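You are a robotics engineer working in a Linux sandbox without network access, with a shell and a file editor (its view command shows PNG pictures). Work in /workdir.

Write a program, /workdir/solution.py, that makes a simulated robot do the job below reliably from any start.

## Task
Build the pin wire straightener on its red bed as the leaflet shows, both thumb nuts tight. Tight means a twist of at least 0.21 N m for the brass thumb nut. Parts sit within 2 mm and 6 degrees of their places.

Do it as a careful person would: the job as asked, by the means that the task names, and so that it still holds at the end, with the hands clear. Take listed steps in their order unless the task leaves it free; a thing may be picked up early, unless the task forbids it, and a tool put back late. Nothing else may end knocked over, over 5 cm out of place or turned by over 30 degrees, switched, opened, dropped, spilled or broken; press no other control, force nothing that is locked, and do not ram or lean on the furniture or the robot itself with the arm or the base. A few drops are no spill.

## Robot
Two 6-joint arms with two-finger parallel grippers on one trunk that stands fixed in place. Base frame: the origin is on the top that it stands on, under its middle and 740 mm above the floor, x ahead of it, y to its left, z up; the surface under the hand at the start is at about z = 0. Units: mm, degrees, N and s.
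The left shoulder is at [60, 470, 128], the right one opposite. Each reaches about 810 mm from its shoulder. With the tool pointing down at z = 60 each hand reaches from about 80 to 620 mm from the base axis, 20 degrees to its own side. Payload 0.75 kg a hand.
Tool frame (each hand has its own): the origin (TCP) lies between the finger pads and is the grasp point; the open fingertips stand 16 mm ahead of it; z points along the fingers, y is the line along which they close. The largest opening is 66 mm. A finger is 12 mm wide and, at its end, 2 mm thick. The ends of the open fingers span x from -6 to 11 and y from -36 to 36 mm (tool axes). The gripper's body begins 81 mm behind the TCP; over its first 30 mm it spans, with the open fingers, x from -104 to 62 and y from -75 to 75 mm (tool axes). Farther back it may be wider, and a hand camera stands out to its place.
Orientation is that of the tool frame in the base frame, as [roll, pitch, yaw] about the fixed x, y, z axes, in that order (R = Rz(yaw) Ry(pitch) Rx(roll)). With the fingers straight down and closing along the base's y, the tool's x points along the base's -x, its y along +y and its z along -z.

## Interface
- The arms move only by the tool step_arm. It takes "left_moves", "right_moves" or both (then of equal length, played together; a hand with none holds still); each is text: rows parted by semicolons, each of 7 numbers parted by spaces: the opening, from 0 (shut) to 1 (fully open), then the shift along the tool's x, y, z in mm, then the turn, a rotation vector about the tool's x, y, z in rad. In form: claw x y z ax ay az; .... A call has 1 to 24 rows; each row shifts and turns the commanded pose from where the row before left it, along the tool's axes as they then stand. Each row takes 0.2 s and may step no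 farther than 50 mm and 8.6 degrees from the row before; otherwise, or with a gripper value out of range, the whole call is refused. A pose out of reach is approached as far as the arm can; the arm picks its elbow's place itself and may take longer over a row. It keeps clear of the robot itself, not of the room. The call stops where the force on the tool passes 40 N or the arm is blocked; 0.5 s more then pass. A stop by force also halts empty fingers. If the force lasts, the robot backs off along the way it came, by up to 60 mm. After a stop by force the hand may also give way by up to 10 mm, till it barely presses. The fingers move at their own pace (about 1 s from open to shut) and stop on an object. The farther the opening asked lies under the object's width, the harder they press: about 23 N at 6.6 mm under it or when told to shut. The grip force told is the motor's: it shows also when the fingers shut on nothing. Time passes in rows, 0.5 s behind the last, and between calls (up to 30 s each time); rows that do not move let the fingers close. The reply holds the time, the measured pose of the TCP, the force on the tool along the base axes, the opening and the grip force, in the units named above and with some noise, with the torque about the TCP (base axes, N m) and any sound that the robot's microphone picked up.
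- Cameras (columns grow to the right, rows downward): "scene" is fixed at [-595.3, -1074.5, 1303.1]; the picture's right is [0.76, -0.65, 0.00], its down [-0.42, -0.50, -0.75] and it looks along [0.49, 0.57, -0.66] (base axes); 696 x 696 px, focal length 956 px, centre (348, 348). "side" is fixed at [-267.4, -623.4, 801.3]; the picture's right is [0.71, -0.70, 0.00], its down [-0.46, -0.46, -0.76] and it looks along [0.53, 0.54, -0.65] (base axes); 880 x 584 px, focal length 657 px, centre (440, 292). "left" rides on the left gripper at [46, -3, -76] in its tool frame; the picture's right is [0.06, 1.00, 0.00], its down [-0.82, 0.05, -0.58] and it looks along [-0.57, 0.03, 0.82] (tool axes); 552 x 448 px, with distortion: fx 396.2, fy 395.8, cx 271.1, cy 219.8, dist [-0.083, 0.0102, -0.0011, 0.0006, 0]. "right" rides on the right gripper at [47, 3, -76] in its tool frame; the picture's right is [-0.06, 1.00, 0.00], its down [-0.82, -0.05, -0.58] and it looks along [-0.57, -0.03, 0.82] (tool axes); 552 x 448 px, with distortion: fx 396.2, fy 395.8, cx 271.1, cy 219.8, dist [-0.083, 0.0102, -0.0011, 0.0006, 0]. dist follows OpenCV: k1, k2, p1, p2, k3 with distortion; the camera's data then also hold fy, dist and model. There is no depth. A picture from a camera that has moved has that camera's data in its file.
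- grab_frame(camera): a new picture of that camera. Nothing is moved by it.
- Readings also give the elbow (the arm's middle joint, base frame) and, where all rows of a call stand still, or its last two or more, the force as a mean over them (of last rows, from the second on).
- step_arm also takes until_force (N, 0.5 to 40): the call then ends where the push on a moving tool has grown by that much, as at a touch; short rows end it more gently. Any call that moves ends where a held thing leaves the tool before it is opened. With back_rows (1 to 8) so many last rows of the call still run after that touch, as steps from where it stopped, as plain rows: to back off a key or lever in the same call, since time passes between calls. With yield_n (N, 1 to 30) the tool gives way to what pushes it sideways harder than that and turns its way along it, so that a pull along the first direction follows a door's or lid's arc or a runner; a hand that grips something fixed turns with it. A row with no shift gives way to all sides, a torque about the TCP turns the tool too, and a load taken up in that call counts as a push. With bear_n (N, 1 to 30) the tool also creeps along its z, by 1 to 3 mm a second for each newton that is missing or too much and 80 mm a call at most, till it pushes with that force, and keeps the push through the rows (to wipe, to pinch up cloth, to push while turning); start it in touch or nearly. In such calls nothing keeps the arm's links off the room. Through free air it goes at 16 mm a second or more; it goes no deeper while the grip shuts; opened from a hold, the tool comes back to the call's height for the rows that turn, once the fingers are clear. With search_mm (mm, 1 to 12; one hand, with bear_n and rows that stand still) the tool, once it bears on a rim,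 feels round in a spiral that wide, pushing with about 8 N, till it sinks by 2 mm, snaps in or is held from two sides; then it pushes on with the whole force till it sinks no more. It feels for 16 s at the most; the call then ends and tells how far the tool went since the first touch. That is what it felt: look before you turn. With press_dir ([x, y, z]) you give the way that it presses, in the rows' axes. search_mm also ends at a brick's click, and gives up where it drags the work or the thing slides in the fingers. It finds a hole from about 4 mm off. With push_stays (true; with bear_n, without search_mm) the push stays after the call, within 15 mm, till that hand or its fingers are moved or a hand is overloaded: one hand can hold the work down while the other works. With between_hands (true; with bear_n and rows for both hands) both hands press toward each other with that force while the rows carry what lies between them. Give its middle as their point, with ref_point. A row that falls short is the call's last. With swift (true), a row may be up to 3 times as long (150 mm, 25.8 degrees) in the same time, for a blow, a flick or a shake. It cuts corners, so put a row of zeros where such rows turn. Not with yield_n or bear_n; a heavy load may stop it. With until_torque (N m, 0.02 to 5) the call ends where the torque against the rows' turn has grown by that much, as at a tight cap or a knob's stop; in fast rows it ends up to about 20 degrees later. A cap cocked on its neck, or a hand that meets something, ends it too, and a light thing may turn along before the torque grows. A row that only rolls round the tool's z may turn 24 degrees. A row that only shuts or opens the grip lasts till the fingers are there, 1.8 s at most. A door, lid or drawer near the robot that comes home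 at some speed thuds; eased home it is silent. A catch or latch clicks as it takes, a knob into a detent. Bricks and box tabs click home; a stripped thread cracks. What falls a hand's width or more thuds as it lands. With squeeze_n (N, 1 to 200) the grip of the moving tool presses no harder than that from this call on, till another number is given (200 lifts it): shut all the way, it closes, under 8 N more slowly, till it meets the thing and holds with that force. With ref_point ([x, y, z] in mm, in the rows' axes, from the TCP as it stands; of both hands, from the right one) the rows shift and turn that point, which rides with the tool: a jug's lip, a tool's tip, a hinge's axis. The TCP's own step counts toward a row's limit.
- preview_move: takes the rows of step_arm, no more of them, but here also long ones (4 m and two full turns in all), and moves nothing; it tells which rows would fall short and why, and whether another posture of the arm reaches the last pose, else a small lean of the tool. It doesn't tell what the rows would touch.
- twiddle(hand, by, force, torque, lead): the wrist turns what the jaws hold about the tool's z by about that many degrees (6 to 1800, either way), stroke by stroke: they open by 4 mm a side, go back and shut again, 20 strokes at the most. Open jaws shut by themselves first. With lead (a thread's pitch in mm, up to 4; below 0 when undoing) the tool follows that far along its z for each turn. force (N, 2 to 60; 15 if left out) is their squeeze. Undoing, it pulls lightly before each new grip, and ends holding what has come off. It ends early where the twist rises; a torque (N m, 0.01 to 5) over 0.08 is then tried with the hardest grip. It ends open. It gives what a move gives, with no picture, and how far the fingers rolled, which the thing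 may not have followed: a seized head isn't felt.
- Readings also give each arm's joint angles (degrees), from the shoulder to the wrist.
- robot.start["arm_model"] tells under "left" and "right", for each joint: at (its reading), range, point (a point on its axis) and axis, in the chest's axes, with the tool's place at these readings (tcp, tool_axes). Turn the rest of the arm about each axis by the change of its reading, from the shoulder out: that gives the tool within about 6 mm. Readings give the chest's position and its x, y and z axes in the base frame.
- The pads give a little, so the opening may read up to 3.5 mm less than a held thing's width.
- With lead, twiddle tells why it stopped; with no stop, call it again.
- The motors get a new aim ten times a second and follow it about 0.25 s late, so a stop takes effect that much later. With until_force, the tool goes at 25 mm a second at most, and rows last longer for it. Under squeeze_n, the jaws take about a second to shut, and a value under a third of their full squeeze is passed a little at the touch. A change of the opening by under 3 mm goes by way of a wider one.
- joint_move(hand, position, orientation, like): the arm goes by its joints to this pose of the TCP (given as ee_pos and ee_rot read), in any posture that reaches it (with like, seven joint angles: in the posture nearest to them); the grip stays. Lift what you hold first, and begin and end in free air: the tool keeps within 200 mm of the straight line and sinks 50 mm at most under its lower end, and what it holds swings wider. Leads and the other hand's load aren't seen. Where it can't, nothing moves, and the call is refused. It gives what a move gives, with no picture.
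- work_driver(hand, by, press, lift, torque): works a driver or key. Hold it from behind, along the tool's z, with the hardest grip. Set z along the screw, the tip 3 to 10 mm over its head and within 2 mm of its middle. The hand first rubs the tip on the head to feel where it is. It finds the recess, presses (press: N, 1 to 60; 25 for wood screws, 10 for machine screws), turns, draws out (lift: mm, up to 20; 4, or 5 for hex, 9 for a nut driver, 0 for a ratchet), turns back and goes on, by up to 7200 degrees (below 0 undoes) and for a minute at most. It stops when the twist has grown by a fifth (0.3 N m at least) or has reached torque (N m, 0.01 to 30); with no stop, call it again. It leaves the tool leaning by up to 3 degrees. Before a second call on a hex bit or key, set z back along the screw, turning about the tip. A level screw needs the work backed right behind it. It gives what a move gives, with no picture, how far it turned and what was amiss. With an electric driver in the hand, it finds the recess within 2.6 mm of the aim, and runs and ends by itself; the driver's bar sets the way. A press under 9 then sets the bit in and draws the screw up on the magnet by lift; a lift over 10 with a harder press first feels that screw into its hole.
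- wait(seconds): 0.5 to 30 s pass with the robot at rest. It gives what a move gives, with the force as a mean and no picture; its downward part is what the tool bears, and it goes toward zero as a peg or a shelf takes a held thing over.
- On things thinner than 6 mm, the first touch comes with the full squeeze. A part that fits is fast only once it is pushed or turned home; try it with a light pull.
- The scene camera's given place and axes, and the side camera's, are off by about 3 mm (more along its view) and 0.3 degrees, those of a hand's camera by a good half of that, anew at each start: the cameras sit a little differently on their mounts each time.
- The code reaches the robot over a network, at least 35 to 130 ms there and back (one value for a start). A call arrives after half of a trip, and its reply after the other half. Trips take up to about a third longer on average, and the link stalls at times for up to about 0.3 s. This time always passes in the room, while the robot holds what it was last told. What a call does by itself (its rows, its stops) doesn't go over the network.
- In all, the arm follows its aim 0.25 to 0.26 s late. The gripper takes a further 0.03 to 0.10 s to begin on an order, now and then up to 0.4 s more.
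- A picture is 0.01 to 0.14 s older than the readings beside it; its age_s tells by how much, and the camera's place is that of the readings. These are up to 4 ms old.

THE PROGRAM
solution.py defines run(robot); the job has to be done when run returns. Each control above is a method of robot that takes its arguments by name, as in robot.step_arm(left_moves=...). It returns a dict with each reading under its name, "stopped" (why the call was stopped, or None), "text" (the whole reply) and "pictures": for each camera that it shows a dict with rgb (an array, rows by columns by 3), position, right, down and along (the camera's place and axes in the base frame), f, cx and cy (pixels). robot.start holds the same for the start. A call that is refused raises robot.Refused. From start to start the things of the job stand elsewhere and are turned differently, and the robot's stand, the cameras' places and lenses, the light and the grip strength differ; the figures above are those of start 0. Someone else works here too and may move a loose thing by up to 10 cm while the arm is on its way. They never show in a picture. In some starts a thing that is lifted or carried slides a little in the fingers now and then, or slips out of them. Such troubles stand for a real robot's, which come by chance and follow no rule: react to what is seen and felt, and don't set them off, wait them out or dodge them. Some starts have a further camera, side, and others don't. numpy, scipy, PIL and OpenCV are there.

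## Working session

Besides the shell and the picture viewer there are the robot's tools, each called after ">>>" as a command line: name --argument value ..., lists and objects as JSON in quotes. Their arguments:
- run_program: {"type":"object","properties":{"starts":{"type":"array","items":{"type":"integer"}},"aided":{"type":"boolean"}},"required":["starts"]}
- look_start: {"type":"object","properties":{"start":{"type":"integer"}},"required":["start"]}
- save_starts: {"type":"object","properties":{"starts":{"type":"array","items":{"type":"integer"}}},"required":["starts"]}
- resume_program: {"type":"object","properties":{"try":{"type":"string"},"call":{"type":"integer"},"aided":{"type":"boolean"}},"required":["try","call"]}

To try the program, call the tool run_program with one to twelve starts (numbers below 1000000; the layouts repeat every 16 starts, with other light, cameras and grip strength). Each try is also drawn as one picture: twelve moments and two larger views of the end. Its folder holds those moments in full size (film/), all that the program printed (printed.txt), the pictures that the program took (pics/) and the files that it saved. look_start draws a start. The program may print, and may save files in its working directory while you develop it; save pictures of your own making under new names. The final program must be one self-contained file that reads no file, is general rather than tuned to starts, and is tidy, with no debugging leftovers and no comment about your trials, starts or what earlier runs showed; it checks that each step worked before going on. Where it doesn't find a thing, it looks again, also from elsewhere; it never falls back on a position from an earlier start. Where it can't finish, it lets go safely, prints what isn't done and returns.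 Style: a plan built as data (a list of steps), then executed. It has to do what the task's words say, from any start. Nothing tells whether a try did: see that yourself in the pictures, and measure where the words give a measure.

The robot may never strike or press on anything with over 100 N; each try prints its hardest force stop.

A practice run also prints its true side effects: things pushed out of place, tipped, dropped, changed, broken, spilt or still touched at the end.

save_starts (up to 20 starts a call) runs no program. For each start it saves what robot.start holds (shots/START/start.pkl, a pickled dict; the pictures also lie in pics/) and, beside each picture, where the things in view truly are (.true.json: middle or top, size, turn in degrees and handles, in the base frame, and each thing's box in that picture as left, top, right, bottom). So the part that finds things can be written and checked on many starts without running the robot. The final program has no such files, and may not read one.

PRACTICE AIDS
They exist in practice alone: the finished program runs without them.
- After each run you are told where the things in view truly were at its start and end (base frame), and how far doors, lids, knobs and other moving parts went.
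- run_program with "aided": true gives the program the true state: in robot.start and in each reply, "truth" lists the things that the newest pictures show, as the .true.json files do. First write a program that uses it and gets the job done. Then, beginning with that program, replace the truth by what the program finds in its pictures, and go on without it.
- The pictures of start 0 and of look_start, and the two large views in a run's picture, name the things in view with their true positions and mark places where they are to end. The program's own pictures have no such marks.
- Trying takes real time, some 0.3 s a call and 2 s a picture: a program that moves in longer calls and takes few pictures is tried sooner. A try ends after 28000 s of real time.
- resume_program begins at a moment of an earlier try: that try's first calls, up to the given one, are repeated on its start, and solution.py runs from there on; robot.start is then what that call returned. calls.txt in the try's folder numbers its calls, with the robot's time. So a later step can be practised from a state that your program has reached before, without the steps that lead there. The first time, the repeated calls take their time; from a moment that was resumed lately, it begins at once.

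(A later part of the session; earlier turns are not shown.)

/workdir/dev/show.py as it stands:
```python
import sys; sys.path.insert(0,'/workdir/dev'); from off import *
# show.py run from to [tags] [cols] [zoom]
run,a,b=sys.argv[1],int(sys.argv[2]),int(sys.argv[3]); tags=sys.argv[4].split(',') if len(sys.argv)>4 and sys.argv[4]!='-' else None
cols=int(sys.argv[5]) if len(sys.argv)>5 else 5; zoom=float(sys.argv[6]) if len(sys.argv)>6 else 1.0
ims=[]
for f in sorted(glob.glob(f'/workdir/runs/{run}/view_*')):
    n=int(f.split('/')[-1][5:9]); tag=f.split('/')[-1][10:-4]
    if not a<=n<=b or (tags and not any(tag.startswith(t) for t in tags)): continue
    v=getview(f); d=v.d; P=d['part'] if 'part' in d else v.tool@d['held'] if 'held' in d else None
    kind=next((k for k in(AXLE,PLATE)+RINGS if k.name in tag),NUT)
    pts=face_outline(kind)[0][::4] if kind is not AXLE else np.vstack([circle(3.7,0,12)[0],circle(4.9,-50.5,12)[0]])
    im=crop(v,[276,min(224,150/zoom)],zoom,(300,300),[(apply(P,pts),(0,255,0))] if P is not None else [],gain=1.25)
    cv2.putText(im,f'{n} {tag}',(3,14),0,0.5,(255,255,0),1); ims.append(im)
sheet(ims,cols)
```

>>> run_program --starts '[64,66,68,69,71,72,74,75,76,77,78,79]' --aided true

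```text
start 64: the program ran to its end; ended at 2315 s after 1517 calls; force stops 0; side effects: none; picture: runs/016_start64/film.png
truly, at the start (base frame, mm): roller axle middle [330.0, 374.0, 34.0], turned -90.0 degrees; brass spacer middle [195.0, 315.0, 5.0], turned -106.0 degrees; grooved roller middle [185.0, -158.0, 9.0], turned -65.0 degrees; roller axle middle [330.0, 332.0, 34.0], turned -90.0 degrees; brass spacer middle [183.0, 76.0, 5.0], turned -138.0 degrees; grooved roller middle [421.0, -298.0, 9.0], turned 11.0 degrees; roller axle middle [330.0, 290.0, 34.0], turned -90.0 degrees; brass spacer middle [80.0, 233.0, 5.0], turned -74.0 degrees; grooved roller middle [98.0, -321.0, 9.0], turned 170.0 degrees; roller axle middle [330.0, 248.0, 34.0], turned -90.0 degrees; brass spacer middle [271.0, 338.0, 5.0], turned 104.0 degrees; grooved roller middle [218.0, -348.0, 9.0], turned -75.0 degrees; roller axle middle [330.0, 206.0, 34.0], turned -90.0 degrees; brass spacer middle [345.0, 60.0, 5.0], turned -140.0 degrees; grooved roller middle [110.0, -16.0, 9.0], turned 1.0 degrees; black bridge plate middle [350.0, -280.0, 21.0], turned -90.0 degrees
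truly, at the end (base frame, mm): roller axle middle [297.0, 66.0, 32.0], turned -124.0 degrees; brass spacer middle [263.0, 38.0, 25.0], turned -112.0 degrees; grooved roller middle [297.0, 9.0, 38.0], turned -59.0 degrees; roller axle middle [263.0, 38.0, 32.0], turned -123.0 degrees; brass spacer middle [263.0, -18.0, 25.0], turned -123.0 degrees; grooved roller middle [263.0, 39.0, 38.0], turned -57.0 degrees; roller axle middle [297.0, 9.0, 32.0], turned -123.0 degrees; brass spacer middle [297.0, 10.0, 25.0], turned -44.0 degrees; grooved roller middle [298.0, -46.0, 38.0], turned 37.0 degrees; roller axle middle [263.0, -18.0, 32.0], turned -89.0 degrees; brass spacer middle [298.0, 66.0, 25.0], turned 82.0 degrees; grooved roller middle [298.0, -45.0, 56.0], turned -12.0 degrees; roller axle middle [298.0, -46.0, 32.0], turned -78.0 degrees; brass spacer middle [298.0, -46.0, 25.0], turned -20.0 degrees; grooved roller middle [262.0, -18.0, 38.0], turned -89.0 degrees; black bridge plate middle [350.0, -280.0, 21.0], turned -90.0 degrees
Stopped because no roller is to be seen. Not done: put the roller at (17.5, -56) on the bed; put the roller at (17.5, 56) on the bed; put the bridge plate at (0

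start 66: the program ran to its end; ended at 1222 s after 1102 calls; force stops 0; side effects: none; picture: runs/016_start66/film.png
truly, at the start (base frame, mm): roller axle middle [380.0, 424.0, 34.0], turned -90.0 degrees; brass spacer middle [256.0, 493.0, 5.0], turned -143.0 degrees; grooved roller middle [262.0, 201.0, 9.0], turned -12.0 degrees; roller axle middle [380.0, 382.0, 34.0], turned -90.0 degrees; brass spacer middle [458.0, 102.0, 5.0], turned 75.0 degrees; grooved roller middle [279.0, -152.0, 9.0], turned 108.0 degrees; roller axle middle [380.0, 340.0, 34.0], turned -90.0 degrees; brass spacer middle [251.0, -41.0, 5.0], turned -76.0 degrees; grooved roller middle [241.0, -311.0, 9.0], turned 168.0 degrees; roller axle middle [380.0, 298.0, 34.0], turned -90.0 degrees; brass spacer middle [459.0, 47.0, 5.0], turned -143.0 degrees; grooved roller middle [181.0, -13.0, 9.0], turned 26.0 degrees; roller axle middle [380.0, 256.0, 34.0], turned -90.0 degrees; brass spacer middle [108.0, 204.0, 5.0], turned -74.0 degrees; grooved roller middle [305.0, -219.0, 9.0], turned -86.0 degrees; black bridge plate middle [400.0, -230.0, 21.0], turned -90.0 degrees
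truly, at the end (base frame, mm): roller axle middle [347.0, 116.0, 32.0], turned -125.0 degrees; brass spacer middle [347.0, 116.0, 25.0], turned 167.0 degrees; grooved roller middle [347.0, 59.0, 38.0], turned 35.0 degrees; roller axle middle [313.0, 87.0, 32.0], turned -125.0 degrees; brass spacer middle [347.0, 60.0, 25.0], turned 72.0 degrees; grooved roller middle [312.0, 87.0, 38.0], turned 168.0 degrees; roller axle middle [348.0, 59.0, 32.0], turned -125.0 degrees; brass spacer middle [348.0, 4.0, 25.0], turned -79.0 degrees; grooved roller middle [347.0, 115.0, 38.0], turned -13.0 degrees; roller axle middle [313.0, 32.0, 32.0], turned -122.0 degrees; brass spacer middle [312.0, 32.0, 25.0], turned -150.0 degrees; grooved roller middle [313.0, 32.0, 38.0], turned 116.0 degrees; roller axle middle [348.0, 4.0, 32.0], turned -124.0 degrees; brass spacer middle [312.0, 88.0, 25.0], turned -43.0 degrees; grooved roller middle [348.0, 4.0, 38.0], turned 152.0 degrees; black bridge plate middle [331.0, 59.0, 51.0], turned -90.0 degrees

start 68: the program ran to its end; ended at 1229 s after 1036 calls; force stops 0; side effects: none; picture: runs/016_start68/film.png
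truly, at the start (base frame, mm): roller axle middle [380.0, 374.0, 34.0], turned -90.0 degrees; brass spacer middle [262.0, 135.0, 5.0], turned 112.0 degrees; grooved roller middle [336.0, -408.0, 9.0], turned -85.0 degrees; roller axle middle [380.0, 332.0, 34.0], turned -90.0 degrees; brass spacer middle [115.0, 186.0, 5.0], turned -49.0 degrees; grooved roller middle [241.0, -200.0, 9.0], turned -64.0 degrees; roller axle middle [380.0, 290.0, 34.0], turned -90.0 degrees; brass spacer middle [226.0, 221.0, 5.0], turned -137.0 degrees; grooved roller middle [112.0, -78.0, 9.0], turned -153.0 degrees; roller axle middle [380.0, 248.0, 34.0], turned -90.0 degrees; brass spacer middle [337.0, 230.0, 5.0], turned 16.0 degrees; grooved roller middle [249.0, 25.0, 9.0], turned 130.0 degrees; roller axle middle [380.0, 206.0, 34.0], turned -90.0 degrees; brass spacer middle [306.0, 291.0, 5.0], turned -134.0 degrees; grooved roller middle [314.0, -173.0, 9.0], turned 2.0 degrees; black bridge plate middle [400.0, -280.0, 21.0], turned -90.0 degrees
truly, at the end (base frame, mm): roller axle middle [348.0, 66.0, 32.0], turned -127.0 degrees; brass spacer middle [347.0, -46.0, 25.0], turned 82.0 degrees; grooved roller middle [348.0, 67.0, 38.0], turned 6.0 degrees; roller axle middle [312.0, 38.0, 32.0], turned -126.0 degrees; brass spacer middle [313.0, 38.0, 25.0], turned -28.0 degrees; roller axle middle [348.0, 10.0, 32.0], turned -127.0 degrees; brass spacer middle [348.0, 10.0, 25.0], turned -143.0 degrees; grooved roller middle [312.0, 39.0, 38.0], turned -95.0 degrees; roller axle middle [313.0, -18.0, 32.0], turned -126.0 degrees; brass spacer middle [313.0, -18.0, 25.0], turned -37.0 degrees; grooved roller middle [347.0, 10.0, 38.0], turned 99.0 degrees; roller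 axle middle [347.0, -46.0, 32.0], turned -145.0 degrees; brass spacer middle [347.0, 66.0, 25.0], turned -149.0 degrees; grooved roller middle [313.0, -18.0, 38.0], turned -22.0 degrees; black bridge plate middle [330.0, 10.0, 51.0], turned -90.0 degrees; brass thumb nut middle [330.0, -88.0, 62.0], turned -46.0 degrees

start 69: the program ran to its end; ended at 1466 s after 1172 calls; force stops 0; side effects: none; picture: runs/016_start69/film.png
truly, at the start (base frame, mm): roller axle middle [380.0, 474.0, 34.0], turned -90.0 degrees; brass spacer middle [416.0, 345.0, 5.0], turned -18.0 degrees; grooved roller middle [174.0, 153.0, 9.0], turned -57.0 degrees; roller axle middle [380.0, 432.0, 34.0], turned -90.0 degrees; brass spacer middle [398.0, 258.0, 5.0], turned 130.0 degrees; grooved roller middle [179.0, -105.0, 9.0], turned -38.0 degrees; roller axle middle [380.0, 390.0, 34.0], turned -90.0 degrees; brass spacer middle [58.0, 187.0, 5.0], turned 1.0 degrees; grooved roller middle [171.0, -292.0, 9.0], turned 103.0 degrees; roller axle middle [380.0, 348.0, 34.0], turned -90.0 degrees; brass spacer middle [236.0, 323.0, 5.0], turned -61.0 degrees; grooved roller middle [186.0, -186.0, 9.0], turned 91.0 degrees; roller axle middle [380.0, 306.0, 34.0], turned -90.0 degrees; brass spacer middle [453.0, 82.0, 5.0], turned 49.0 degrees; grooved roller middle [295.0, -162.0, 9.0], turned -48.0 degrees; black bridge plate middle [400.0, -180.0, 21.0], turned -90.0 degrees
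truly, at the end (base frame, mm): roller axle middle [347.0, 166.0, 32.0], turned -139.0 degrees; grooved roller middle [347.0, 109.0, 38.0], turned 12.0 degrees; roller axle middle [313.0, 138.0, 32.0], turned -137.0 degrees; brass spacer middle [313.0, 82.0, 25.0], turned -55.0 degrees; grooved roller middle [313.0, 82.0, 38.0], turned 44.0 degrees; roller axle middle [347.0, 109.0, 32.0], turned -125.0 degrees; brass spacer middle [347.0, 166.0, 25.0], turned 44.0 degrees; grooved roller middle [347.0, 166.0, 38.0], turned -89.0 degrees; roller axle middle [313.0, 82.0, 32.0], turned -125.0 degrees; brass spacer middle [347.0, 109.0, 25.0], turned -67.0 degrees; grooved roller middle [347.0, 54.0, 38.0], turned -75.0 degrees; roller axle middle [347.0, 54.0, 32.0], turned -110.0 degrees; brass spacer middle [347.0, 54.0, 25.0], turned -18.0 degrees; grooved roller middle [313.0, 137.0, 38.0], turned 11.0 degrees; black bridge plate middle [330.0, 109.0, 51.0], turned -90.0 degrees; brass thumb nut middle [330.0, 12.0, 62.0], turned -62.0 degrees

start 71: the program ran to its end; ended at 1289 s after 1086 calls; force stops 0; side effects: none; picture: runs/016_start71/film.png
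truly, at the start (base frame, mm): roller axle middle [330.0, 324.0, 34.0], turned -90.0 degrees; brass spacer middle [398.0, 63.0, 5.0], turned -50.0 degrees; grooved roller middle [412.0, -36.0, 9.0], turned -88.0 degrees; roller axle middle [330.0, 282.0, 34.0], turned -90.0 degrees; brass spacer middle [107.0, 208.0, 5.0], turned -130.0 degrees; grooved roller middle [33.0, -98.0, 9.0], turned 163.0 degrees; roller axle middle [330.0, 240.0, 34.0], turned -90.0 degrees; brass spacer middle [171.0, -104.0, 5.0], turned 59.0 degrees; grooved roller middle [235.0, -273.0, 9.0], turned 117.0 degrees; roller axle middle [330.0, 198.0, 34.0], turned -90.0 degrees; brass spacer middle [272.0, 385.0, 5.0], turned -5.0 degrees; grooved roller middle [389.0, -108.0, 9.0], turned -36.0 degrees; roller axle middle [330.0, 156.0, 34.0], turned -90.0 degrees; brass spacer middle [187.0, -156.0, 5.0], turned -29.0 degrees; grooved roller middle [193.0, -402.0, 9.0], turned -137.0 degrees; black bridge plate middle [350.0, -330.0, 21.0], turned -90.0 degrees
truly, at the end (base frame, mm): roller axle middle [297.0, 16.0, 32.0], turned -120.0 degrees; grooved roller middle [263.0, -68.0, 38.0], turned -117.0 degrees; roller axle middle [263.0, -12.0, 32.0], turned -135.0 degrees; brass spacer middle [263.0, -12.0, 25.0], turned -3.0 degrees; grooved roller middle [263.0, -12.0, 38.0], turned 88.0 degrees; roller axle middle [298.0, -40.0, 32.0], turned -144.0 degrees; grooved roller middle [298.0, -96.0, 38.0], turned 177.0 degrees; roller axle middle [263.0, -68.0, 32.0], turned -134.0 degrees; brass spacer middle [298.0, 16.0, 25.0], turned 62.0 degrees; grooved roller middle [298.0, -40.0, 38.0], turned -80.0 degrees; roller axle middle [298.0, -96.0, 32.0], turned -143.0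 degrees; grooved roller middle [297.0, 16.0, 38.0], turned 52.0 degrees; black bridge plate middle [280.0, -41.0, 51.0], turned -90.0 degrees; brass thumb nut middle [280.0, 58.0, 62.0], turned -33.0 degrees; brass thumb nut middle [280.0, -138.0, 62.0], turned -25.0 degrees; door leaf middle [300.0, -590.0, 58.0], turned -90.0 degrees

start 72: the program ran to its end; ended at 519 s after 271 calls; force stops 0; side effects: none; picture: runs/016_start72/film.png
truly, at the start (base frame, mm): roller axle middle [330.0, 324.0, 34.0], turned -90.0 degrees; brass spacer middle [221.0, 92.0, 5.0], turned 177.0 degrees; grooved roller middle [83.0, -337.0, 9.0], turned 152.0 degrees; roller axle middle [330.0, 282.0, 34.0], turned -90.0 degrees; brass spacer middle [205.0, 52.0, 5.0], turned 16.0 degrees; grooved roller middle [190.0, -50.0, 9.0], turned -134.0 degrees; roller axle middle [330.0, 240.0, 34.0], turned -90.0 degrees; brass spacer middle [225.0, 136.0, 5.0], turned -127.0 degrees; grooved roller middle [270.0, -199.0, 9.0], turned -88.0 degrees; roller axle middle [330.0, 198.0, 34.0], turned -90.0 degrees; brass spacer middle [90.0, -117.0, 5.0], turned 168.0 degrees; grooved roller middle [172.0, -371.0, 9.0], turned 86.0 degrees; roller axle middle [330.0, 156.0, 34.0], turned -90.0 degrees; brass spacer middle [144.0, 5.0, 5.0], turned -29.0 degrees; grooved roller middle [359.0, -161.0, 9.0], turned -68.0 degrees; black bridge plate middle [350.0, -330.0, 21.0], turned -90.0 degrees
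truly, at the end (base frame, mm): roller axle middle [330.0, 324.0, 34.0], turned -90.0 degrees; brass spacer middle [221.0, 92.0, 5.0], turned 177.0 degrees; grooved roller middle [83.0, -337.0, 9.0], turned 152.0 degrees; roller axle middle [330.0, 282.0, 34.0], turned -90.0 degrees; brass spacer middle [205.0, 52.0, 5.0], turned 16.0 degrees; grooved roller middle [190.0, -50.0, 9.0], turned -134.0 degrees; roller axle middle [330.0, 240.0, 34.0], turned -90.0 degrees; brass spacer middle [225.0, 136.0, 5.0], turned -127.0 degrees; grooved roller middle [270.0, -199.0, 9.0], turned -88.0 degrees; roller axle middle [330.0, 198.0, 34.0], turned -90.0 degrees; brass spacer middle [90.0, -117.0, 5.0], turned 168.0 degrees; grooved roller middle [172.0, -371.0, 9.0], turned 86.0 degrees; roller axle middle [369.0, 62.0, 5.0], turned -101.0 degrees; brass spacer middle [144.0, 5.0, 5.0], turned -29.0 degrees; grooved roller middle [359.0, -161.0, 9.0], turned -68.0 degrees; black bridge plate middle [350.0, -330.0, 21.0], turned -90.0 degrees
Stopped because the fingers did not close well on the axle. Not done: put the axle at (17.5, -56) on the bed; put the axle at (-17.5, -28) on the bed; put the a

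start 74: the program ran to its end; ended at 1372 s after 1066 calls; force stops 0; side effects: none; picture: runs/016_start74/film.png
truly, at the start (base frame, mm): roller axle middle [380.0, 324.0, 34.0], turned -90.0 degrees; brass spacer middle [354.0, 110.0, 5.0], turned -43.0 degrees; grooved roller middle [153.0, 4.0, 9.0], turned -82.0 degrees; roller axle middle [380.0, 282.0, 34.0], turned -90.0 degrees; brass spacer middle [277.0, 202.0, 5.0], turned 49.0 degrees; grooved roller middle [179.0, -98.0, 9.0], turned 101.0 degrees; roller axle middle [380.0, 240.0, 34.0], turned -90.0 degrees; brass spacer middle [418.0, 159.0, 5.0], turned -81.0 degrees; grooved roller middle [229.0, -295.0, 9.0], turned -12.0 degrees; roller axle middle [380.0, 198.0, 34.0], turned -90.0 degrees; brass spacer middle [262.0, -135.0, 5.0], turned -66.0 degrees; grooved roller middle [324.0, -278.0, 9.0], turned 89.0 degrees; roller axle middle [380.0, 156.0, 34.0], turned -90.0 degrees; brass spacer middle [201.0, 179.0, 5.0], turned -77.0 degrees; grooved roller middle [485.0, -306.0, 9.0], turned 84.0 degrees; black bridge plate middle [400.0, -330.0, 21.0], turned -90.0 degrees
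truly, at the end (base frame, mm): roller axle middle [347.0, 16.0, 32.0], turned -124.0 degrees; brass spacer middle [313.0, -68.0, 25.0], turned -15.0 degrees; grooved roller middle [313.0, -68.0, 38.0], turned -155.0 degrees; roller axle middle [313.0, -12.0, 32.0], turned -146.0 degrees; brass spacer middle [313.0, -12.0, 25.0], turned 42.0 degrees; grooved roller middle [348.0, -40.0, 38.0], turned 34.0 degrees; roller axle middle [348.0, -40.0, 32.0], turned -127.0 degrees; brass spacer middle [348.0, -40.0, 25.0], turned 39.0 degrees; grooved roller middle [348.0, -96.0, 38.0], turned 35.0 degrees; roller axle middle [313.0, -68.0, 32.0], turned -137.0 degrees; brass spacer middle [348.0, -96.0, 25.0], turned -14.0 degrees; grooved roller middle [313.0, -12.0, 38.0], turned 50.0 degrees; roller axle middle [348.0, -96.0, 32.0], turned -146.0 degrees; brass spacer middle [347.0, 16.0, 25.0], turned -84.0 degrees; grooved roller middle [347.0, 16.0, 38.0], turned 136.0 degrees; black bridge plate middle [331.0, -39.0, 51.0], turned -90.0 degrees

start 75: the program ran to its end; ended at 1377 s after 1154 calls; force stops 0; side effects: none; picture: runs/016_start75/film.png
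truly, at the start (base frame, mm): roller axle middle [330.0, 324.0, 34.0], turned -90.0 degrees; brass spacer middle [150.0, -16.0, 5.0], turned -18.0 degrees; grooved roller middle [407.0, -150.0, 9.0], turned -87.0 degrees; roller axle middle [330.0, 282.0, 34.0], turned -90.0 degrees; brass spacer middle [351.0, 70.0, 5.0], turned -53.0 degrees; grooved roller middle [465.0, -300.0, 9.0], turned -132.0 degrees; roller axle middle [330.0, 240.0, 34.0], turned -90.0 degrees; brass spacer middle [248.0, 232.0, 5.0], turned 55.0 degrees; grooved roller middle [231.0, -328.0, 9.0], turned 58.0 degrees; roller axle middle [330.0, 198.0, 34.0], turned -90.0 degrees; brass spacer middle [199.0, 154.0, 5.0], turned -120.0 degrees; grooved roller middle [155.0, 67.0, 9.0], turned 63.0 degrees; roller axle middle [330.0, 156.0, 34.0], turned -90.0 degrees; brass spacer middle [290.0, 110.0, 5.0], turned -48.0 degrees; grooved roller middle [136.0, -187.0, 9.0], turned 34.0 degrees; black bridge plate middle [350.0, -330.0, 21.0], turned -90.0 degrees
truly, at the end (base frame, mm): roller axle middle [298.0, 16.0, 32.0], turned -125.0 degrees; brass spacer middle [298.0, -96.0, 25.0], turned -40.0 degrees; grooved roller middle [297.0, -40.0, 38.0], turned -131.0 degrees; roller axle middle [263.0, -12.0, 32.0], turned -132.0 degrees; brass spacer middle [262.0, -68.0, 25.0], turned 45.0 degrees; grooved roller middle [298.0, 16.0, 38.0], turned -102.0 degrees; roller axle middle [298.0, -40.0, 32.0], turned -133.0 degrees; brass spacer middle [298.0, 16.0, 25.0], turned 18.0 degrees; grooved roller middle [297.0, -96.0, 38.0], turned 120.0 degrees; roller axle middle [262.0, -68.0, 32.0], turned -75.0 degrees; brass spacer middle [262.0, -12.0, 25.0], turned 14.0 degrees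; grooved roller middle [262.0, -68.0, 38.0], turned -3.0 degrees; roller axle middle [297.0, -96.0, 32.0], turned -148.0 degrees; brass spacer middle [297.0, -40.0, 25.0], turned -8.0 degrees; grooved roller middle [262.0, -12.0, 38.0], turned -40.0 degrees; black bridge plate middle [280.0, -41.0, 51.0], turned -90.0 degrees

start 76: the program ran to its end; ended at 1252 s after 1027 calls; force stops 0; side effects: none; picture: runs/016_start76/film.png
truly, at the start (base frame, mm): roller axle middle [380.0, 324.0, 34.0], turned -90.0 degrees; brass spacer middle [262.0, -32.0, 5.0], turned 92.0 degrees; grooved roller middle [197.0, -222.0, 9.0], turned 115.0 degrees; roller axle middle [380.0, 282.0, 34.0], turned -90.0 degrees; brass spacer middle [313.0, 229.0, 5.0], turned 98.0 degrees; grooved roller middle [281.0, -473.0, 9.0], turned 29.0 degrees; roller axle middle [380.0, 240.0, 34.0], turned -90.0 degrees; brass spacer middle [401.0, -46.0, 5.0], turned 164.0 degrees; grooved roller middle [493.0, -411.0, 9.0], turned 42.0 degrees; roller axle middle [380.0, 198.0, 34.0], turned -90.0 degrees; brass spacer middle [425.0, 104.0, 5.0], turned 119.0 degrees; grooved roller middle [31.0, -326.0, 9.0], turned 56.0 degrees; roller axle middle [380.0, 156.0, 34.0], turned -90.0 degrees; brass spacer middle [450.0, -70.0, 5.0], turned 64.0 degrees; grooved roller middle [166.0, -360.0, 9.0], turned -127.0 degrees; black bridge plate middle [400.0, -330.0, 21.0], turned -90.0 degrees
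truly, at the end (base frame, mm): roller axle middle [348.0, 16.0, 32.0], turned -127.0 degrees; brass spacer middle [312.0, -68.0, 25.0], turned 145.0 degrees; roller axle middle [313.0, -12.0, 32.0], turned -126.0 degrees; brass spacer middle [348.0, 16.0, 25.0], turned 82.0 degrees; grooved roller middle [347.0, 16.0, 38.0], turned 142.0 degrees; roller axle middle [348.0, -40.0, 32.0], turned -135.0 degrees; brass spacer middle [348.0, -40.0, 25.0], turned -123.0 degrees; grooved roller middle [347.0, -96.0, 38.0], turned 140.0 degrees; roller axle middle [313.0, -68.0, 32.0], turned -146.0 degrees; brass spacer middle [312.0, -12.0, 25.0], turned 105.0 degrees; grooved roller middle [313.0, -11.0, 38.0], turned 138.0 degrees; roller axle middle [347.0, -96.0, 32.0], turned -168.0 degrees; brass spacer middle [347.0, -96.0, 25.0], turned 63.0 degrees; grooved roller middle [313.0, -67.0, 38.0], turned 23.0 degrees; black bridge plate middle [331.0, -40.0, 51.0], turned -90.0 degrees; brass thumb nut middle [330.0, 58.0, 62.0], turned 170.0 degrees

start 77: the program ran to its end; ended at 1393 s after 1118 calls; force stops 0; side effects: none; picture: runs/016_start77/film.png
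truly, at the start (base frame, mm): roller axle middle [380.0, 574.0, 34.0], turned -90.0 degrees; brass spacer middle [553.0, 441.0, 5.0], turned -59.0 degrees; grooved roller middle [208.0, -190.0, 9.0], turned 19.0 degrees; roller axle middle [380.0, 532.0, 34.0], turned -90.0 degrees; brass spacer middle [280.0, 434.0, 5.0], turned 30.0 degrees; grooved roller middle [326.0, -39.0, 9.0], turned 105.0 degrees; roller axle middle [380.0, 490.0, 34.0], turned -90.0 degrees; brass spacer middle [267.0, 312.0, 5.0], turned -112.0 degrees; grooved roller middle [297.0, -134.0, 9.0], turned -37.0 degrees; roller axle middle [380.0, 448.0, 34.0], turned -90.0 degrees; brass spacer middle [252.0, 494.0, 5.0], turned -41.0 degrees; grooved roller middle [250.0, 109.0, 9.0], turned -22.0 degrees; roller axle middle [380.0, 406.0, 34.0], turned -90.0 degrees; brass spacer middle [445.0, 387.0, 5.0], turned 32.0 degrees; grooved roller middle [45.0, 158.0, 9.0], turned 158.0 degrees; black bridge plate middle [400.0, -80.0, 21.0], turned -90.0 degrees
truly, at the end (base frame, mm): roller axle middle [348.0, 266.0, 32.0], turned -146.0 degrees; grooved roller middle [348.0, 266.0, 38.0], turned -78.0 degrees; roller axle middle [313.0, 238.0, 32.0], turned -149.0 degrees; brass spacer middle [348.0, 210.0, 25.0], turned -6.0 degrees; grooved roller middle [312.0, 183.0, 38.0], turned 172.0 degrees; roller axle middle [348.0, 210.0, 32.0], turned -143.0 degrees; grooved roller middle [348.0, 154.0, 38.0], turned -142.0 degrees; roller axle middle [312.0, 182.0, 32.0], turned -143.0 degrees; brass spacer middle [313.0, 238.0, 25.0], turned -100.0 degrees; grooved roller middle [348.0, 210.0, 38.0], turned 1.0 degrees; roller axle middle [348.0, 154.0, 32.0], turned -126.0 degrees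; brass spacer middle [312.0, 182.0, 25.0], turned -58.0 degrees; grooved roller middle [313.0, 239.0, 38.0], turned -104.0 degrees; black bridge plate middle [330.0, 210.0, 51.0], turned -90.0 degrees; brass thumb nut middle [330.0, 112.0, 62.0], turned 32.0 degrees; brass thumb nut middle [330.0, 308.0, 62.0], turned -163.0 degrees

start 78: the program ran to its end; ended at 1330 s after 1100 calls; force stops 0; side effects: none; picture: runs/016_start78/film.png
truly, at the start (base frame, mm): roller axle middle [380.0, 324.0, 34.0], turned -90.0 degrees; brass spacer middle [355.0, 374.0, 5.0], turned 6.0 degrees; grooved roller middle [226.0, -455.0, 9.0], turned -149.0 degrees; roller axle middle [380.0, 282.0, 34.0], turned -90.0 degrees; brass spacer middle [421.0, -185.0, 5.0], turned -118.0 degrees; grooved roller middle [176.0, -282.0, 9.0], turned 17.0 degrees; roller axle middle [380.0, 240.0, 34.0], turned -90.0 degrees; brass spacer middle [156.0, 47.0, 5.0], turned -98.0 degrees; grooved roller middle [217.0, -97.0, 9.0], turned 71.0 degrees; roller axle middle [380.0, 198.0, 34.0], turned -90.0 degrees; brass spacer middle [222.0, 359.0, 5.0], turned -138.0 degrees; grooved roller middle [563.0, -364.0, 9.0], turned 59.0 degrees; roller axle middle [380.0, 156.0, 34.0], turned -90.0 degrees; brass spacer middle [575.0, 232.0, 5.0], turned 5.0 degrees; grooved roller middle [112.0, -79.0, 9.0], turned 68.0 degrees; black bridge plate middle [400.0, -330.0, 21.0], turned -90.0 degrees
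truly, at the end (base frame, mm): roller axle middle [347.0, 16.0, 32.0], turned -123.0 degrees; grooved roller middle [347.0, 16.0, 38.0], turned 23.0 degrees; grooved roller middle [348.0, -40.0, 38.0], turned 3.0 degrees; grooved roller middle [348.0, -96.0, 38.0], turned -95.0 degrees; roller axle middle [348.0, -96.0, 32.0], turned -147.0 degrees; grooved roller middle [313.0, -68.0, 38.0], turned -8.0 degrees; black bridge plate middle [331.0, -39.0, 51.0], turned -90.0 degrees; brass thumb nut middle [330.0, -138.0, 62.0], turned -48.0 degrees; brass thumb nut middle [330.0, 58.0, 62.0], turned -66.0 degrees; door leaf middle [350.0, -590.0, 58.0], turned -90.0 degrees; brass finial middle [245.0, -635.0, 32.0], turned -90.0 degrees; frame leaf middle [350.0, -681.0, 58.0], turned 90.0 degrees; steel pivot pin middle [245.0, -725.0, 46.0], turned -90.0 degrees

start 79: the program ran to its end; ended at 1268 s after 1108 calls; force stops 0; side effects: none; picture: runs/016_start79/film.png
truly, at the start (base frame, mm): roller axle middle [380.0, 374.0, 34.0], turned -90.0 degrees; brass spacer middle [225.0, 58.0, 5.0], turned -146.0 degrees; grooved roller middle [121.0, 1.0, 9.0], turned 15.0 degrees; roller axle middle [380.0, 332.0, 34.0], turned -90.0 degrees; brass spacer middle [238.0, 430.0, 5.0], turned -53.0 degrees; grooved roller middle [257.0, -293.0, 9.0], turned 80.0 degrees; roller axle middle [380.0, 290.0, 34.0], turned -90.0 degrees; brass spacer middle [392.0, 157.0, 5.0], turned 172.0 degrees; grooved roller middle [443.0, -37.0, 9.0], turned 32.0 degrees; roller axle middle [380.0, 248.0, 34.0], turned -90.0 degrees; brass spacer middle [423.0, 206.0, 5.0], turned -65.0 degrees; grooved roller middle [224.0, -12.0, 9.0],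 turned -50.0 degrees; roller axle middle [380.0, 206.0, 34.0], turned -90.0 degrees; brass spacer middle [274.0, 250.0, 5.0], turned -173.0 degrees; grooved roller middle [534.0, -251.0, 9.0], turned 117.0 degrees; black bridge plate middle [400.0, -280.0, 21.0], turned -90.0 degrees
truly, at the end (base frame, mm): roller axle middle [348.0, 66.0, 32.0], turned -126.0 degrees; brass spacer middle [347.0, -46.0, 25.0], turned -161.0 degrees; grooved roller middle [313.0, 38.0, 38.0], turned 52.0 degrees; roller axle middle [313.0, 38.0, 32.0], turned -125.0 degrees; brass spacer middle [347.0, 66.0, 25.0], turned -92.0 degrees; grooved roller middle [347.0, -46.0, 38.0], turned 148.0 degrees; roller axle middle [348.0, 11.0, 32.0], turned -123.0 degrees; brass spacer middle [313.0, -18.0, 25.0], turned 51.0 degrees; grooved roller middle [348.0, 11.0, 38.0], turned 54.0 degrees; roller axle middle [313.0, -18.0, 32.0], turned -127.0 degrees; brass spacer middle [348.0, 10.0, 25.0], turned 41.0 degrees; grooved roller middle [313.0, -18.0, 38.0], turned -103.0 degrees; roller axle middle [347.0, -46.0, 32.0], turned -127.0 degrees; brass spacer middle [313.0, 38.0, 25.0], turned 171.0 degrees; grooved roller middle [348.0, 66.0, 38.0], turned 161.0 degrees; black bridge plate middle [331.0, 11.0, 51.0], turned -90.0 degrees
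```

```bash
cd /workdir/runs; for r in 016_*; do echo "== $r $(grep -c STALL $r/out.txt) stalls"; grep -E "TROUBLE|SOUND|NO GLANCE" $r/out.txt | cut -c1-110 | head -12; done
```

```text
== 016_start64 2 stalls
[215 444] TROUBLE no axle is to be seen
[298 565] TROUBLE the axle is not where it was
[305 582] TROUBLE the axle is not where it was
[726 1008] TROUBLE the roller is not where it was
[819 1114] TROUBLE the roller does not show in its place
[907 1215] TROUBLE the roller does not show in its place
[998 1369] TROUBLE the roller does not show in its place
[1045 1470] TROUBLE no roller is to be seen
[1091 1569] TROUBLE no roller is to be seen
[1275 1903] TROUBLE the roller does not show in its place
[1376 2058] TROUBLE the roller does not show in its place
[1463 2203] TROUBLE the roller does not show in its place
== 016_start66 1 stalls
== 016_start68 0 stalls
== 016_start69 1 stalls
[389 500] TROUBLE the spacer is not where it was
[407 524] TROUBLE the fingers did not close well on the spacer
[411 534] TROUBLE the spacer is not where it was
[1009 1237] TROUBLE the thumb nut is not where it was
== 016_start71 2 stalls
[548 667] TROUBLE the spacer is not where it was
== 016_start72 0 stalls
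[202 387] TROUBLE the arm was stopped in row 11 (left hand): the held thing left the tool; the commanded pose 
[211 400] TROUBLE the axle is not where it was
[217 413] TROUBLE the axle is not where it was
[223 425] TROUBLE the axle is not where it was
[230 443] TROUBLE the axle is not where it was
[236 456] TROUBLE the axle is not where it was
[246 477] TROUBLE the axle is not where it was
[269 511] TROUBLE the fingers did not close well on the axle
== 016_start74 0 stalls
[695 889] TROUBLE the arm was stopped in row 7 (right hand): the held thing left the tool; the commanded pose 
== 016_start75 1 stalls
[520 636] TROUBLE the fingers did not close well on the spacer
[523 641] TROUBLE the spacer is not where it was
== 016_start76 0 stalls
[342 468] TROUBLE the spacer is not where it was
== 016_start77 0 stalls
== 016_start78 1 stalls
== 016_start79 3 stalls
```

```bash
cd /workdir/runs; grep -A75 "STEP put the axle" 016_start72/out.txt | cut -c1-150 | head -90
```

```text
[184 364] STEP put the axle at (17.5, -56) on the bed [330.46 157.81  60.  ] 17.08 ('left', 29, 352, 292)
[184 364]   swing left [297.59 162.14 104.92] 0 0.0 25.0
[187 372]   sight axle [330.46 157.81  60.  ] [330.46 159.61  60.  ] 1
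[188 373]    centre 0.79 14.88 0.7
[189 374]    centre 1.31 7.71 1.8
[190 374]    centre 0.84 3.36 1.3
[191 375]    centre 1.26 -0.59 1.1
[192 376]    sink [-8.28  1.55 15.2 ] [-1.3, 1.1, 0.4]
[193 377]    sink [-5.67 -1.41 11.34] [-0.6, 0.5, 1.4]
[194 378]    sink [-2.81  0.92  5.86] [-0.3, 1.6, 2.1]
[195 378]    sink [-2.64  0.3   2.35] [-0.1, 0.6, 1.7]
[196 379]    sink [ 0.3  -1.14 -0.21] [-0.2, -1.3, 1.2]
[198 381]   grip True 9.1 22.0 [-0.72 -0.42  1.14]
[201 384]   swing left [298.3  -88.07  90.66] 0 -1.7 22.0
[202 387]     > step_arm {} :: stopped in row 11 (left hand): the held thing left the tool; the commanded pose is now the measured one
[202 387] TROUBLE the arm was stopped in row 11 (left hand): the held thing left the tool; the commanded pose is now the measured one
[205 388]   swing left [367.69 162.41 235.  ] 0 0.0 25.0
[208 393]  search left [367.69 162.41 235.  ] 45.1 []
[208 393] STEP put the axle at (17.5, -56) on the bed [323.44 105.71  52.  ] 17.01 ('left', 29, 345, 292)
[208 393]   swing left [291.42 114.29  96.92] 0 0.0 25.0
[211 400]   sight axle [323.44 105.71  52.  ] [323.44 105.71  52.  ] 0
[211 400] TROUBLE the axle is not where it was
[211 400]   swing left [367.69 162.41 235.  ] 0 0.0 21.7
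[214 406]  search left [367.69 162.41 235.  ] 45.2 []
[214 406] STEP put the axle at (17.5, -56) on the bed [324.66 103.72  52.  ] 17.02 ('left', 29, 262, 292)
[214 406]   swing left [328.99 136.59  96.92] 0 0.0 25.0
[217 413]   sight axle [324.66 103.72  52.  ] [324.66 103.72  52.  ] 0
[217 413] TROUBLE the axle is not where it was
[217 413]   swing left [367.69 162.41 235.  ] 0 0.0 25.0
[220 417]  search left [367.69 162.41 235.  ] 45.2 []
[220 417] STEP put the axle at (17.5, -56) on the bed [323.95 105.07  52.  ] 17.93 ('left', 29, 195, 292)
[220 417]   swing left [355.97 113.65  96.92] 0 0.0 24.0
[223 425]   sight axle [323.95 105.07  52.  ] [323.95 105.07  52.  ] 0
[223 425] TROUBLE the axle is not where it was
[223 425]   swing left [367.69 162.41 235.  ] 0 0.0 25.0
[226 431]  search left [367.69 162.41 235.  ] 45.2 []
[226 431] STEP put the axle at (17.5, -56) on the bed [323.62 104.56  52.  ] 17.94 ('right', 25, 67, 0)
[226 431]   swing left [300.1 440.  260. ] 0 0.0 25.0
[227 438]   swing right [313.1   79.15  99.03] 0 0.0 25.0
[230 443]   sight axle [323.62 104.56  52.  ] [323.62 104.56  52.  ] 0
[230 443] TROUBLE the axle is not where it was
[230 443]   swing right [172.69 -49.82 235.  ] 0 -0.3 24.3
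[233 448]  search right [172.69 -49.82 235.  ] 42.6 []
[233 448] STEP put the axle at (17.5, -56) on the bed [230.9   70.43  52.  ] 16.59 ('right', 9, 112, 52)
[233 448]   swing right [234.52  61.69 102.15] 0 0.0 25.0
[236 456]   sight axle [230.9   70.43  52.  ] [230.9   70.43  52.  ] 0
[236 456] TROUBLE the axle is not where it was
[236 456]   swing right [277.6  -93.28 235.  ] 0 0.0 20.3
[239 461]  search right [277.6  -93.28 235.  ] 49.8 ['axle']
[239 461]   swing right [315.1  -28.33 235.  ] 0 0.0 25.0
[242 465]  search right [315.1  -28.33 235.  ] 22.3 []
[242 465] STEP put the axle at (17.5, -56) on the bed [381.56  43.19  52.  ] 18.48 ('right', -24, 262, 345)
[242 465]   swing right [377.26  10.54  95.65] 0 0.0 25.0
[246 477]   sight axle [381.56  43.19  52.  ] [381.56  43.19  52.  ] 0
[246 477] TROUBLE the axle is not where it was
[246 477]   swing right [192.1   22.62 235.  ] 0 0.0 25.0
[249 484]  search right [192.1   22.62 235.  ] 51.2 []
[249 484] STEP put the axle at (17.5, -56) on the bed [230.15  78.8   52.  ] 18.49 ('right', -24, 202, 345)
[249 484]   swing right [199.72  66.2   95.65] 0 0.0 25.0
[253 496]   sight axle [230.15  78.8   52.  ] [236.35  85.8   52.  ] 1
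[254 497]    centre 1.87 17.29 -0.6
[255 498]    centre 2.33 10.69 -0.1
[256 499]    centre 2.77 2.03 1.4
[257 500]    centre 0.97 0.31 0.2
[258 500]    sink [-7.83 -2.29 18.53] [-0.9, -3.9, -0.2]
[259 501]    sink [-5.62 -3.06 10.74] [-1.1, -1.9, 0.7]
[260 502]    sink [-1.79 -0.91  7.87] [0.5, -3.9, 0.3]
[261 503]    sink [-1.72  1.42  5.49] [-0.2, 0.5, 1.4]
[262 504]    sink [ 0.05 -2.27  0.71] [-0.5, -3.7, 0.4]
[263 504]    sink [-0.51 -1.43 -2.57] [-0.6, -5.1, 0.8]
[265 506]   grip True 0.0 16.7 [-0.77  0.38  2.52]
[269 511] TROUBLE the fingers did not close well on the axle
[269 511]   swing right [ 300.1 -440.   260. ] 0 0.0 25.0
[271 518] END
```

```bash
cd /workdir/runs; grep -vE "centre|sink|swing|    >" 016_start64/out.txt | awk 'NR>20' | grep -vE "search" | cut -c1-130 | sed -n '1,34p'; echo ...; grep -vE "centre|sink|swing|    >|search" 016_start64/out.txt | awk -F'[][ ]' '$2>=715 && $2<=1000' | cut -c1-130; grep "  check" 016_start64/out.txt | head -20 | cut -c1-70
```

```text
[67 90]  bedview right -20 10 190 5
[70 94]  bedview right 15 -8 195 5
[73 97]  bedview right 25 5 340 5
[73 97] calib right 11 0.09 [282.43  12.75] 0.29 [ 0.52  0.11  0.94 -0.65 -2.87  1.68  1.68 -0.27  0.06  0.24 -0.    0.01 -0.65  1
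[176 363] spacer [346.28  63.74   9.  ] 0.91
[176 363] spacer [185.52  78.64   9.  ] 1.0
[176 363] spacer [ 79.33 235.41   9.  ] 0.9
[176 363] thumb nut [232.18 216.17  17.  ] 0.98
[176 363] spacer [193.66 317.5    9.  ] 0.88
[176 363] spacer [270.23 341.71   9.  ] 0.73
[176 363] roller [ 424.34 -294.05   18.  ] 0.84
[176 363] roller [ 188.65 -155.83   18.  ] 0.95
[176 363] bridge plate [ 353.63 -279.62   24.  ] 1.0
[176 363] thumb nut [ 177.98 -262.54   17.  ] 0.91
[176 363] roller [ 102.77 -319.43   18.  ] 0.92
[176 363] roller [ 222.62 -345.35   18.  ] 0.88
[176 363] roller [112.74 -14.75  18.  ] 0.83
[215 444] TROUBLE no axle is to be seen
[245 509] STEP put the axle at (17.5, -56) on the bed [329.87 208.17  60.  ] 13.84 ('left', 15, 292, 292)
[248 516]   sight axle [329.87 208.17  60.  ] [329.87 209.57  60.  ] 1
[259 527]   grip True 8.4 32.8 [-0.33 -0.03 -0.23]
[270 537]   foot 0.67 -1.1 66
[289 554]   check None
[292 557]   check None
[295 560]   check [ 0.2 -0.2  0. ]
[295 560] STEP put the axle at (-17.5, -28) on the bed [329.41 250.16  60.  ] 11.46 ('left', 5, 315, 292)
[298 565]   sight axle [329.41 250.16  60.  ] [329.41 250.16  60.  ] 0
[298 565] TROUBLE the axle is not where it was
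[301 572] STEP put the axle at (-17.5, -28) on the bed [329.41 250.16  60.  ] 12.52 ('left', 5, 22, 292)
[305 582]   sight axle [329.41 250.16  60.  ] [329.41 250.16  60.  ] 0
[305 582] TROUBLE the axle is not where it was
[309 592] STEP put the axle at (-17.5, -28) on the bed [329.41 250.16  60.  ] 12.6 ('left', 5, 247, 292)
[312 597]   sight axle [329.41 250.16  60.  ] [330.21 250.36  60.  ] 1
[324 608]   grip True 8.5 33.1 [0.21 0.47 2.02]
...
[723 1003]   check [0.44 0.73 0.  ] 0.58
[723 1003] STEP put the roller at (17.5, 0) on the bed [112.43 -14.33  18.  ] 12.35 ('left', 0, 315, 0)
[726 1008]   sight roller [112.43 -14.33  18.  ] [111.76 -14.02  18.  ] 0.04
[726 1008] TROUBLE the roller is not where it was
[729 1014] STEP put the roller at (17.5, 0) on the bed [ 188.65 -155.83   18.  ] 12.64 ('right', 9, 67, 75)
[733 1025]   sight roller [ 188.66 -156.1    18.  ] [ 188.63 -156.15   18.  ] 0.94
[743 1035]   grip True 34.3 32.7 [-1.65 -0.25  0.36]
[745 1036]   in hand [0.47 0.04 0.  ] 0.88
[749 1042]   hover [-0.01 -0.08  0.  ] [ 0. -0.  0.] 0.84
[767 1059]   check [-0.67 -1.08  0.  ] 0.71
[767 1059] STEP put the roller at (-17.5, -28) on the bed [ 95.22 -63.58  18.  ] 11.13 ('right', 0, 105, 7)
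[770 1063]   sight roller [ 95.7  -63.12  18.  ] [ 95.73 -63.19  18.  ] 0.86
[781 1074]   grip True 34.9 32.7 [ 0.36 -1.1   0.91]
[783 1075]   in hand [ 0.06  0.7  -0.  ] 0.84
[787 1083]   hover [-0.26 -0.8   0.  ] [ 0.  0. -0.] 0.91
[813 1106]   check [0.14 0.03 0.  ] 0.64
[816 1110]   check [ 0.1  -0.48  0.  ] 0.66
[819 1114]   check [-0.53  0.36  0.  ] 0.65
[819 1114] TROUBLE the roller does not show in its place
[821 1115]   check [-0.61  0.33  0.  ] 0.59
[824 1119]   check [ 0.01 -0.21  0.  ] 0.62
[824 1119] STEP put the roller at (-17.5, 28) on the bed [ 423.51 -293.48   18.  ] 17.68 ('right', -10, 7, 300)
[828 1130]   sight roller [ 424.01 -294.05   18.  ] [ 423.99 -293.96   18.  ] 0.8
[838 1140]   grip True 35.2 33.4 [-0.21  0.5  -0.3 ]
[840 1141]   in hand [-0.11  0.63 -0.  ] 0.75
[845 1151]   hover [ 0.   -0.66  0.  ] [-0.  0. -0.] 0.75
[863 1168]   check [0.51 0.74 0.  ] 0.64
[863 1168] STEP put the roller at (17.5, -56) on the bed [ 221.5  -344.73   18.  ] 11.07 ('right', 0, 37, 105)
[866 1173]   sight roller [ 221.98 -345.15   18.  ] [ 221.7 -344.9   18. ] 0.74
[876 1183]   grip True 34.7 33.1 [ 1.    0.19 -0.01]
[878 1184]   in hand [-0.02  0.46  0.  ] 0.76
[882 1191]   hover [-0.13  0.2   0.  ] [ 0.  0. -0.] 0.88
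[901 1208]   check [0.42 0.34 0.  ] 0.58
[904 1211]   check [0.33 0.37 0.  ] 0.71
[907 1215]   check [-0.09  0.36  0.  ] 0.7
[907 1215] TROUBLE the roller does not show in its place
[909 1216]   check [0.02 0.41 0.  ] 0.68
[912 1220]   check [0.15 0.44 0.  ] 0.65
[915 1223]   check [-0.01  0.47  0.  ] 0.73
[918 1229]   tumbled? [ 366.94 -278.04   35.86] [0.14 0.03 0.99] 0.51
[918 1229]   tumbled? [ 366.9  -331.82   36.24] [0.21 0.05 0.98] 0.54
[918 1229]   tumbled? [ 338.78 -305.76   14.98] [-0.51 -0.07  0.85] 0.54
[918 1229]   tumbled? [ 355.25 -178.21   19.16] [0.38 0.09 0.92] 0.36
[918 1229]   tumbled? [ 338.63 -247.9    13.96] [0.1  0.11 0.99] 0.52
[918 1229]   tumbled? [287.27 -78.65  77.02] [-0.46 -0.4   0.8 ] 0.36
[921 1235]   tumbled? [ 359.9  -175.7    14.19] [0.26 0.01 0.96] 0.46
[921 1235]   tumbled? [ 364.36 -224.29   32.67] [0.14 0.14 0.98] 0.57
[924 1241]   tumbled? [286.11 -33.39  29.22] [-0.37  0.15  0.92] 0.57
[924 1241]   tumbled? [ 373.37 -219.12   30.6 ] [-0.05 -0.02  1.  ] 0.56
[924 1241]   tumbled? [ 351.07 -181.98   12.81] [-0.24 -0.15  0.96] 0.43
[924 1241]   tumbled? [ 339.74 -245.22   29.13] [-0.24 -0.23  0.94] 0.45
[924 1241]   tumbled? [532.36   5.74  86.2 ] [-0.02  0.25  0.97] 0.47
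[924 1241]   tumbled? [504.57 -34.8   76.68] [-0.48  0.46  0.75] 0.29
[927 1248]   tumbled? [ 362.11 -343.77   54.42] [-0.23  0.43  0.87] 0.37
[927 1248]   tumbled? [ 362.7  -292.53   51.46] [0.43 0.29 0.85] 0.38
[927 1248]   tumbled? [ 335.29 -307.72   29.47] [0.31 0.11 0.95] 0.48
[927 1248]   tumbled? [ 356.82 -374.03   15.81] [-0.61 -0.51  0.61] 0.43
[933 1262]   tumbled? [ 319.97 -319.77   69.67] [0.23 0.43 0.87] 0.41
[933 1262]   tumbled? [ 368.73 -279.18   26.04] [0.47 0.27 0.84] 0.46
[933 1262]   tumbled? [ 371.88 -219.97   21.9 ] [0.07 0.05 1.  ] 0.53
[933 1262]   tumbled? [ 356.78 -174.84   17.16] [0.17 0.23 0.96] 0.38
[933 1262]   tumbled? [ 330.01 -258.11   40.59] [-0.08  0.08  0.99] 0.43
[936 1270]   tumbled? [ 354.95 -182.58   19.03] [ 0.25 -0.02  0.97] 0.44
[936 1270]   tumbled? [553.51 138.25  19.54] [-0.07  0.4   0.91] 0.45
[936 1270]   tumbled? [451.71  70.17  78.97] [-0.06 -0.43  0.9 ] 0.33
[939 1276]   tumbled? [ 360.36 -224.71   46.47] [0.2  0.03 0.98] 0.38
[939 1276]   tumbled? [ 361.2  -329.22   44.23] [ 0.11 -0.41  0.9 ] 0.36
[939 1276]   tumbled? [ 329.4  -302.82   44.13] [-0.28 -0.54  0.79] 0.43
[939 1276]   tumbled? [ 367.02 -276.64   31.9 ] [0.14 0.44 0.89] 0.48
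[939 1276]   tumbled? [ 356.86 -175.44   14.17] [0.19 0.32 0.93] 0.43
[939 1276]   tumbled? [ 334.36 -249.71   28.01] [-0.23 -0.1   0.97] 0.46
[939 1276]   tumbled? [ 357.52 -378.63   12.97] [ 0.06 -0.26  0.96] 0.42
[943 1287]   tumbled? [258.6  194.38  79.46] [ 0.34 -0.54  0.77] 0.36
[946 1293]   tumbled? [244.89  67.16  86.78] [-0.14 -0.48  0.87] 0.5
[946 1293]   tumbled? [304.27 -48.41  41.98] [0.01 0.06 1.  ] 0.65
[946 1293]   tumbled? [243.93  16.73  85.67] [0.12 0.6  0.79] 0.36
[946 1293]   tumbled? [265.22  35.56  78.41] [-0.7   0.28  0.66] 0.46
[946 1293]   tumbled? [262.88  43.4   37.46] [-0.12  0.25  0.96] 0.37
[949 1299]   tumbled? [339.26 -35.91  74.12] [ 0.57 -0.19  0.8 ] 0.48
[949 1299]   tumbled? [571.5    4.78  45.47] [0.68 0.34 0.65] 0.53
[949 1299]   tumbled? [554.96 158.47  51.99] [ 0.27 -0.22  0.94] 0.33
[949 1299]   tumbled? [566.88  -4.81  18.14] [-0.65 -0.46  0.61] 0.63
[949 1299]   tumbled? [522.45  17.39  15.91] [0.7  0.53 0.48] 0.49
[949 1299]   tumbled? [551.16  76.8   46.74] [0.71 0.47 0.53] 0.34
[952 1307] STEP put the roller at (17.5, -56) on the bed [ 101.72 -319.67   18.  ] 14.13 ('right', -10, 75, 120)
[957 1320]   sight roller [ 101.77 -319.3    18.  ] [ 101.92 -319.55   18.  ] 0.9
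[968 1331]   grip True 34.8 33.0 [ 1.23 -0.75  1.14]
[970 1332]   in hand [ 0.42  0.24 -0.  ] 0.8
[975 1343]   hover [-0.58  0.02  0.  ] [ 0.  0. -0.] 0.75
[991 1357]   check [0.25 0.09 0.  ] 0.32
[995 1365]   check [ 0.02 -0.79  0.  ] 0.17
[998 1369]   check [-1.19 -0.91  0.  ] 0.21
[998 1369] TROUBLE the roller does not show in its place
[1000 1370]   check [-1.2  -0.84  0.  ] 0.25
[289 554]   check None
[292 557]   check None
[295 560]   check [ 0.2 -0.2  0. ]
[357 638]   check [-0.2 -0.8  0. ]
[397 678]   check [-0.6  0.2  0. ]
[475 747]   check [-0.6 -0.6  0. ]
[518 789]   check [-0.4 -0.2  0. ]
[568 847]   check [0.67 0.3  0.  ] 0.68
[606 885]   check [0.92 0.49 0.  ] 0.6
[647 926]   check [0.15 0.37 0.  ] 0.52
[686 966]   check [0.66 0.47 0.  ] 0.68
[723 1003]   check [0.44 0.73 0.  ] 0.58
[767 1059]   check [-0.67 -1.08  0.  ] 0.71
[813 1106]   check [0.14 0.03 0.  ] 0.64
[816 1110]   check [ 0.1  -0.48  0.  ] 0.66
[819 1114]   check [-0.53  0.36  0.  ] 0.65
[821 1115]   check [-0.61  0.33  0.  ] 0.59
[824 1119]   check [ 0.01 -0.21  0.  ] 0.62
[863 1168]   check [0.51 0.74 0.  ] 0.64
[901 1208]   check [0.42 0.34 0.  ] 0.58
```

```bash
cd /workdir; python3 dev/show.py 016_start64 200 1000 done_roller,look_axle,look_roller,hover_roller 6 1.0
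```

```text
(no output)
```

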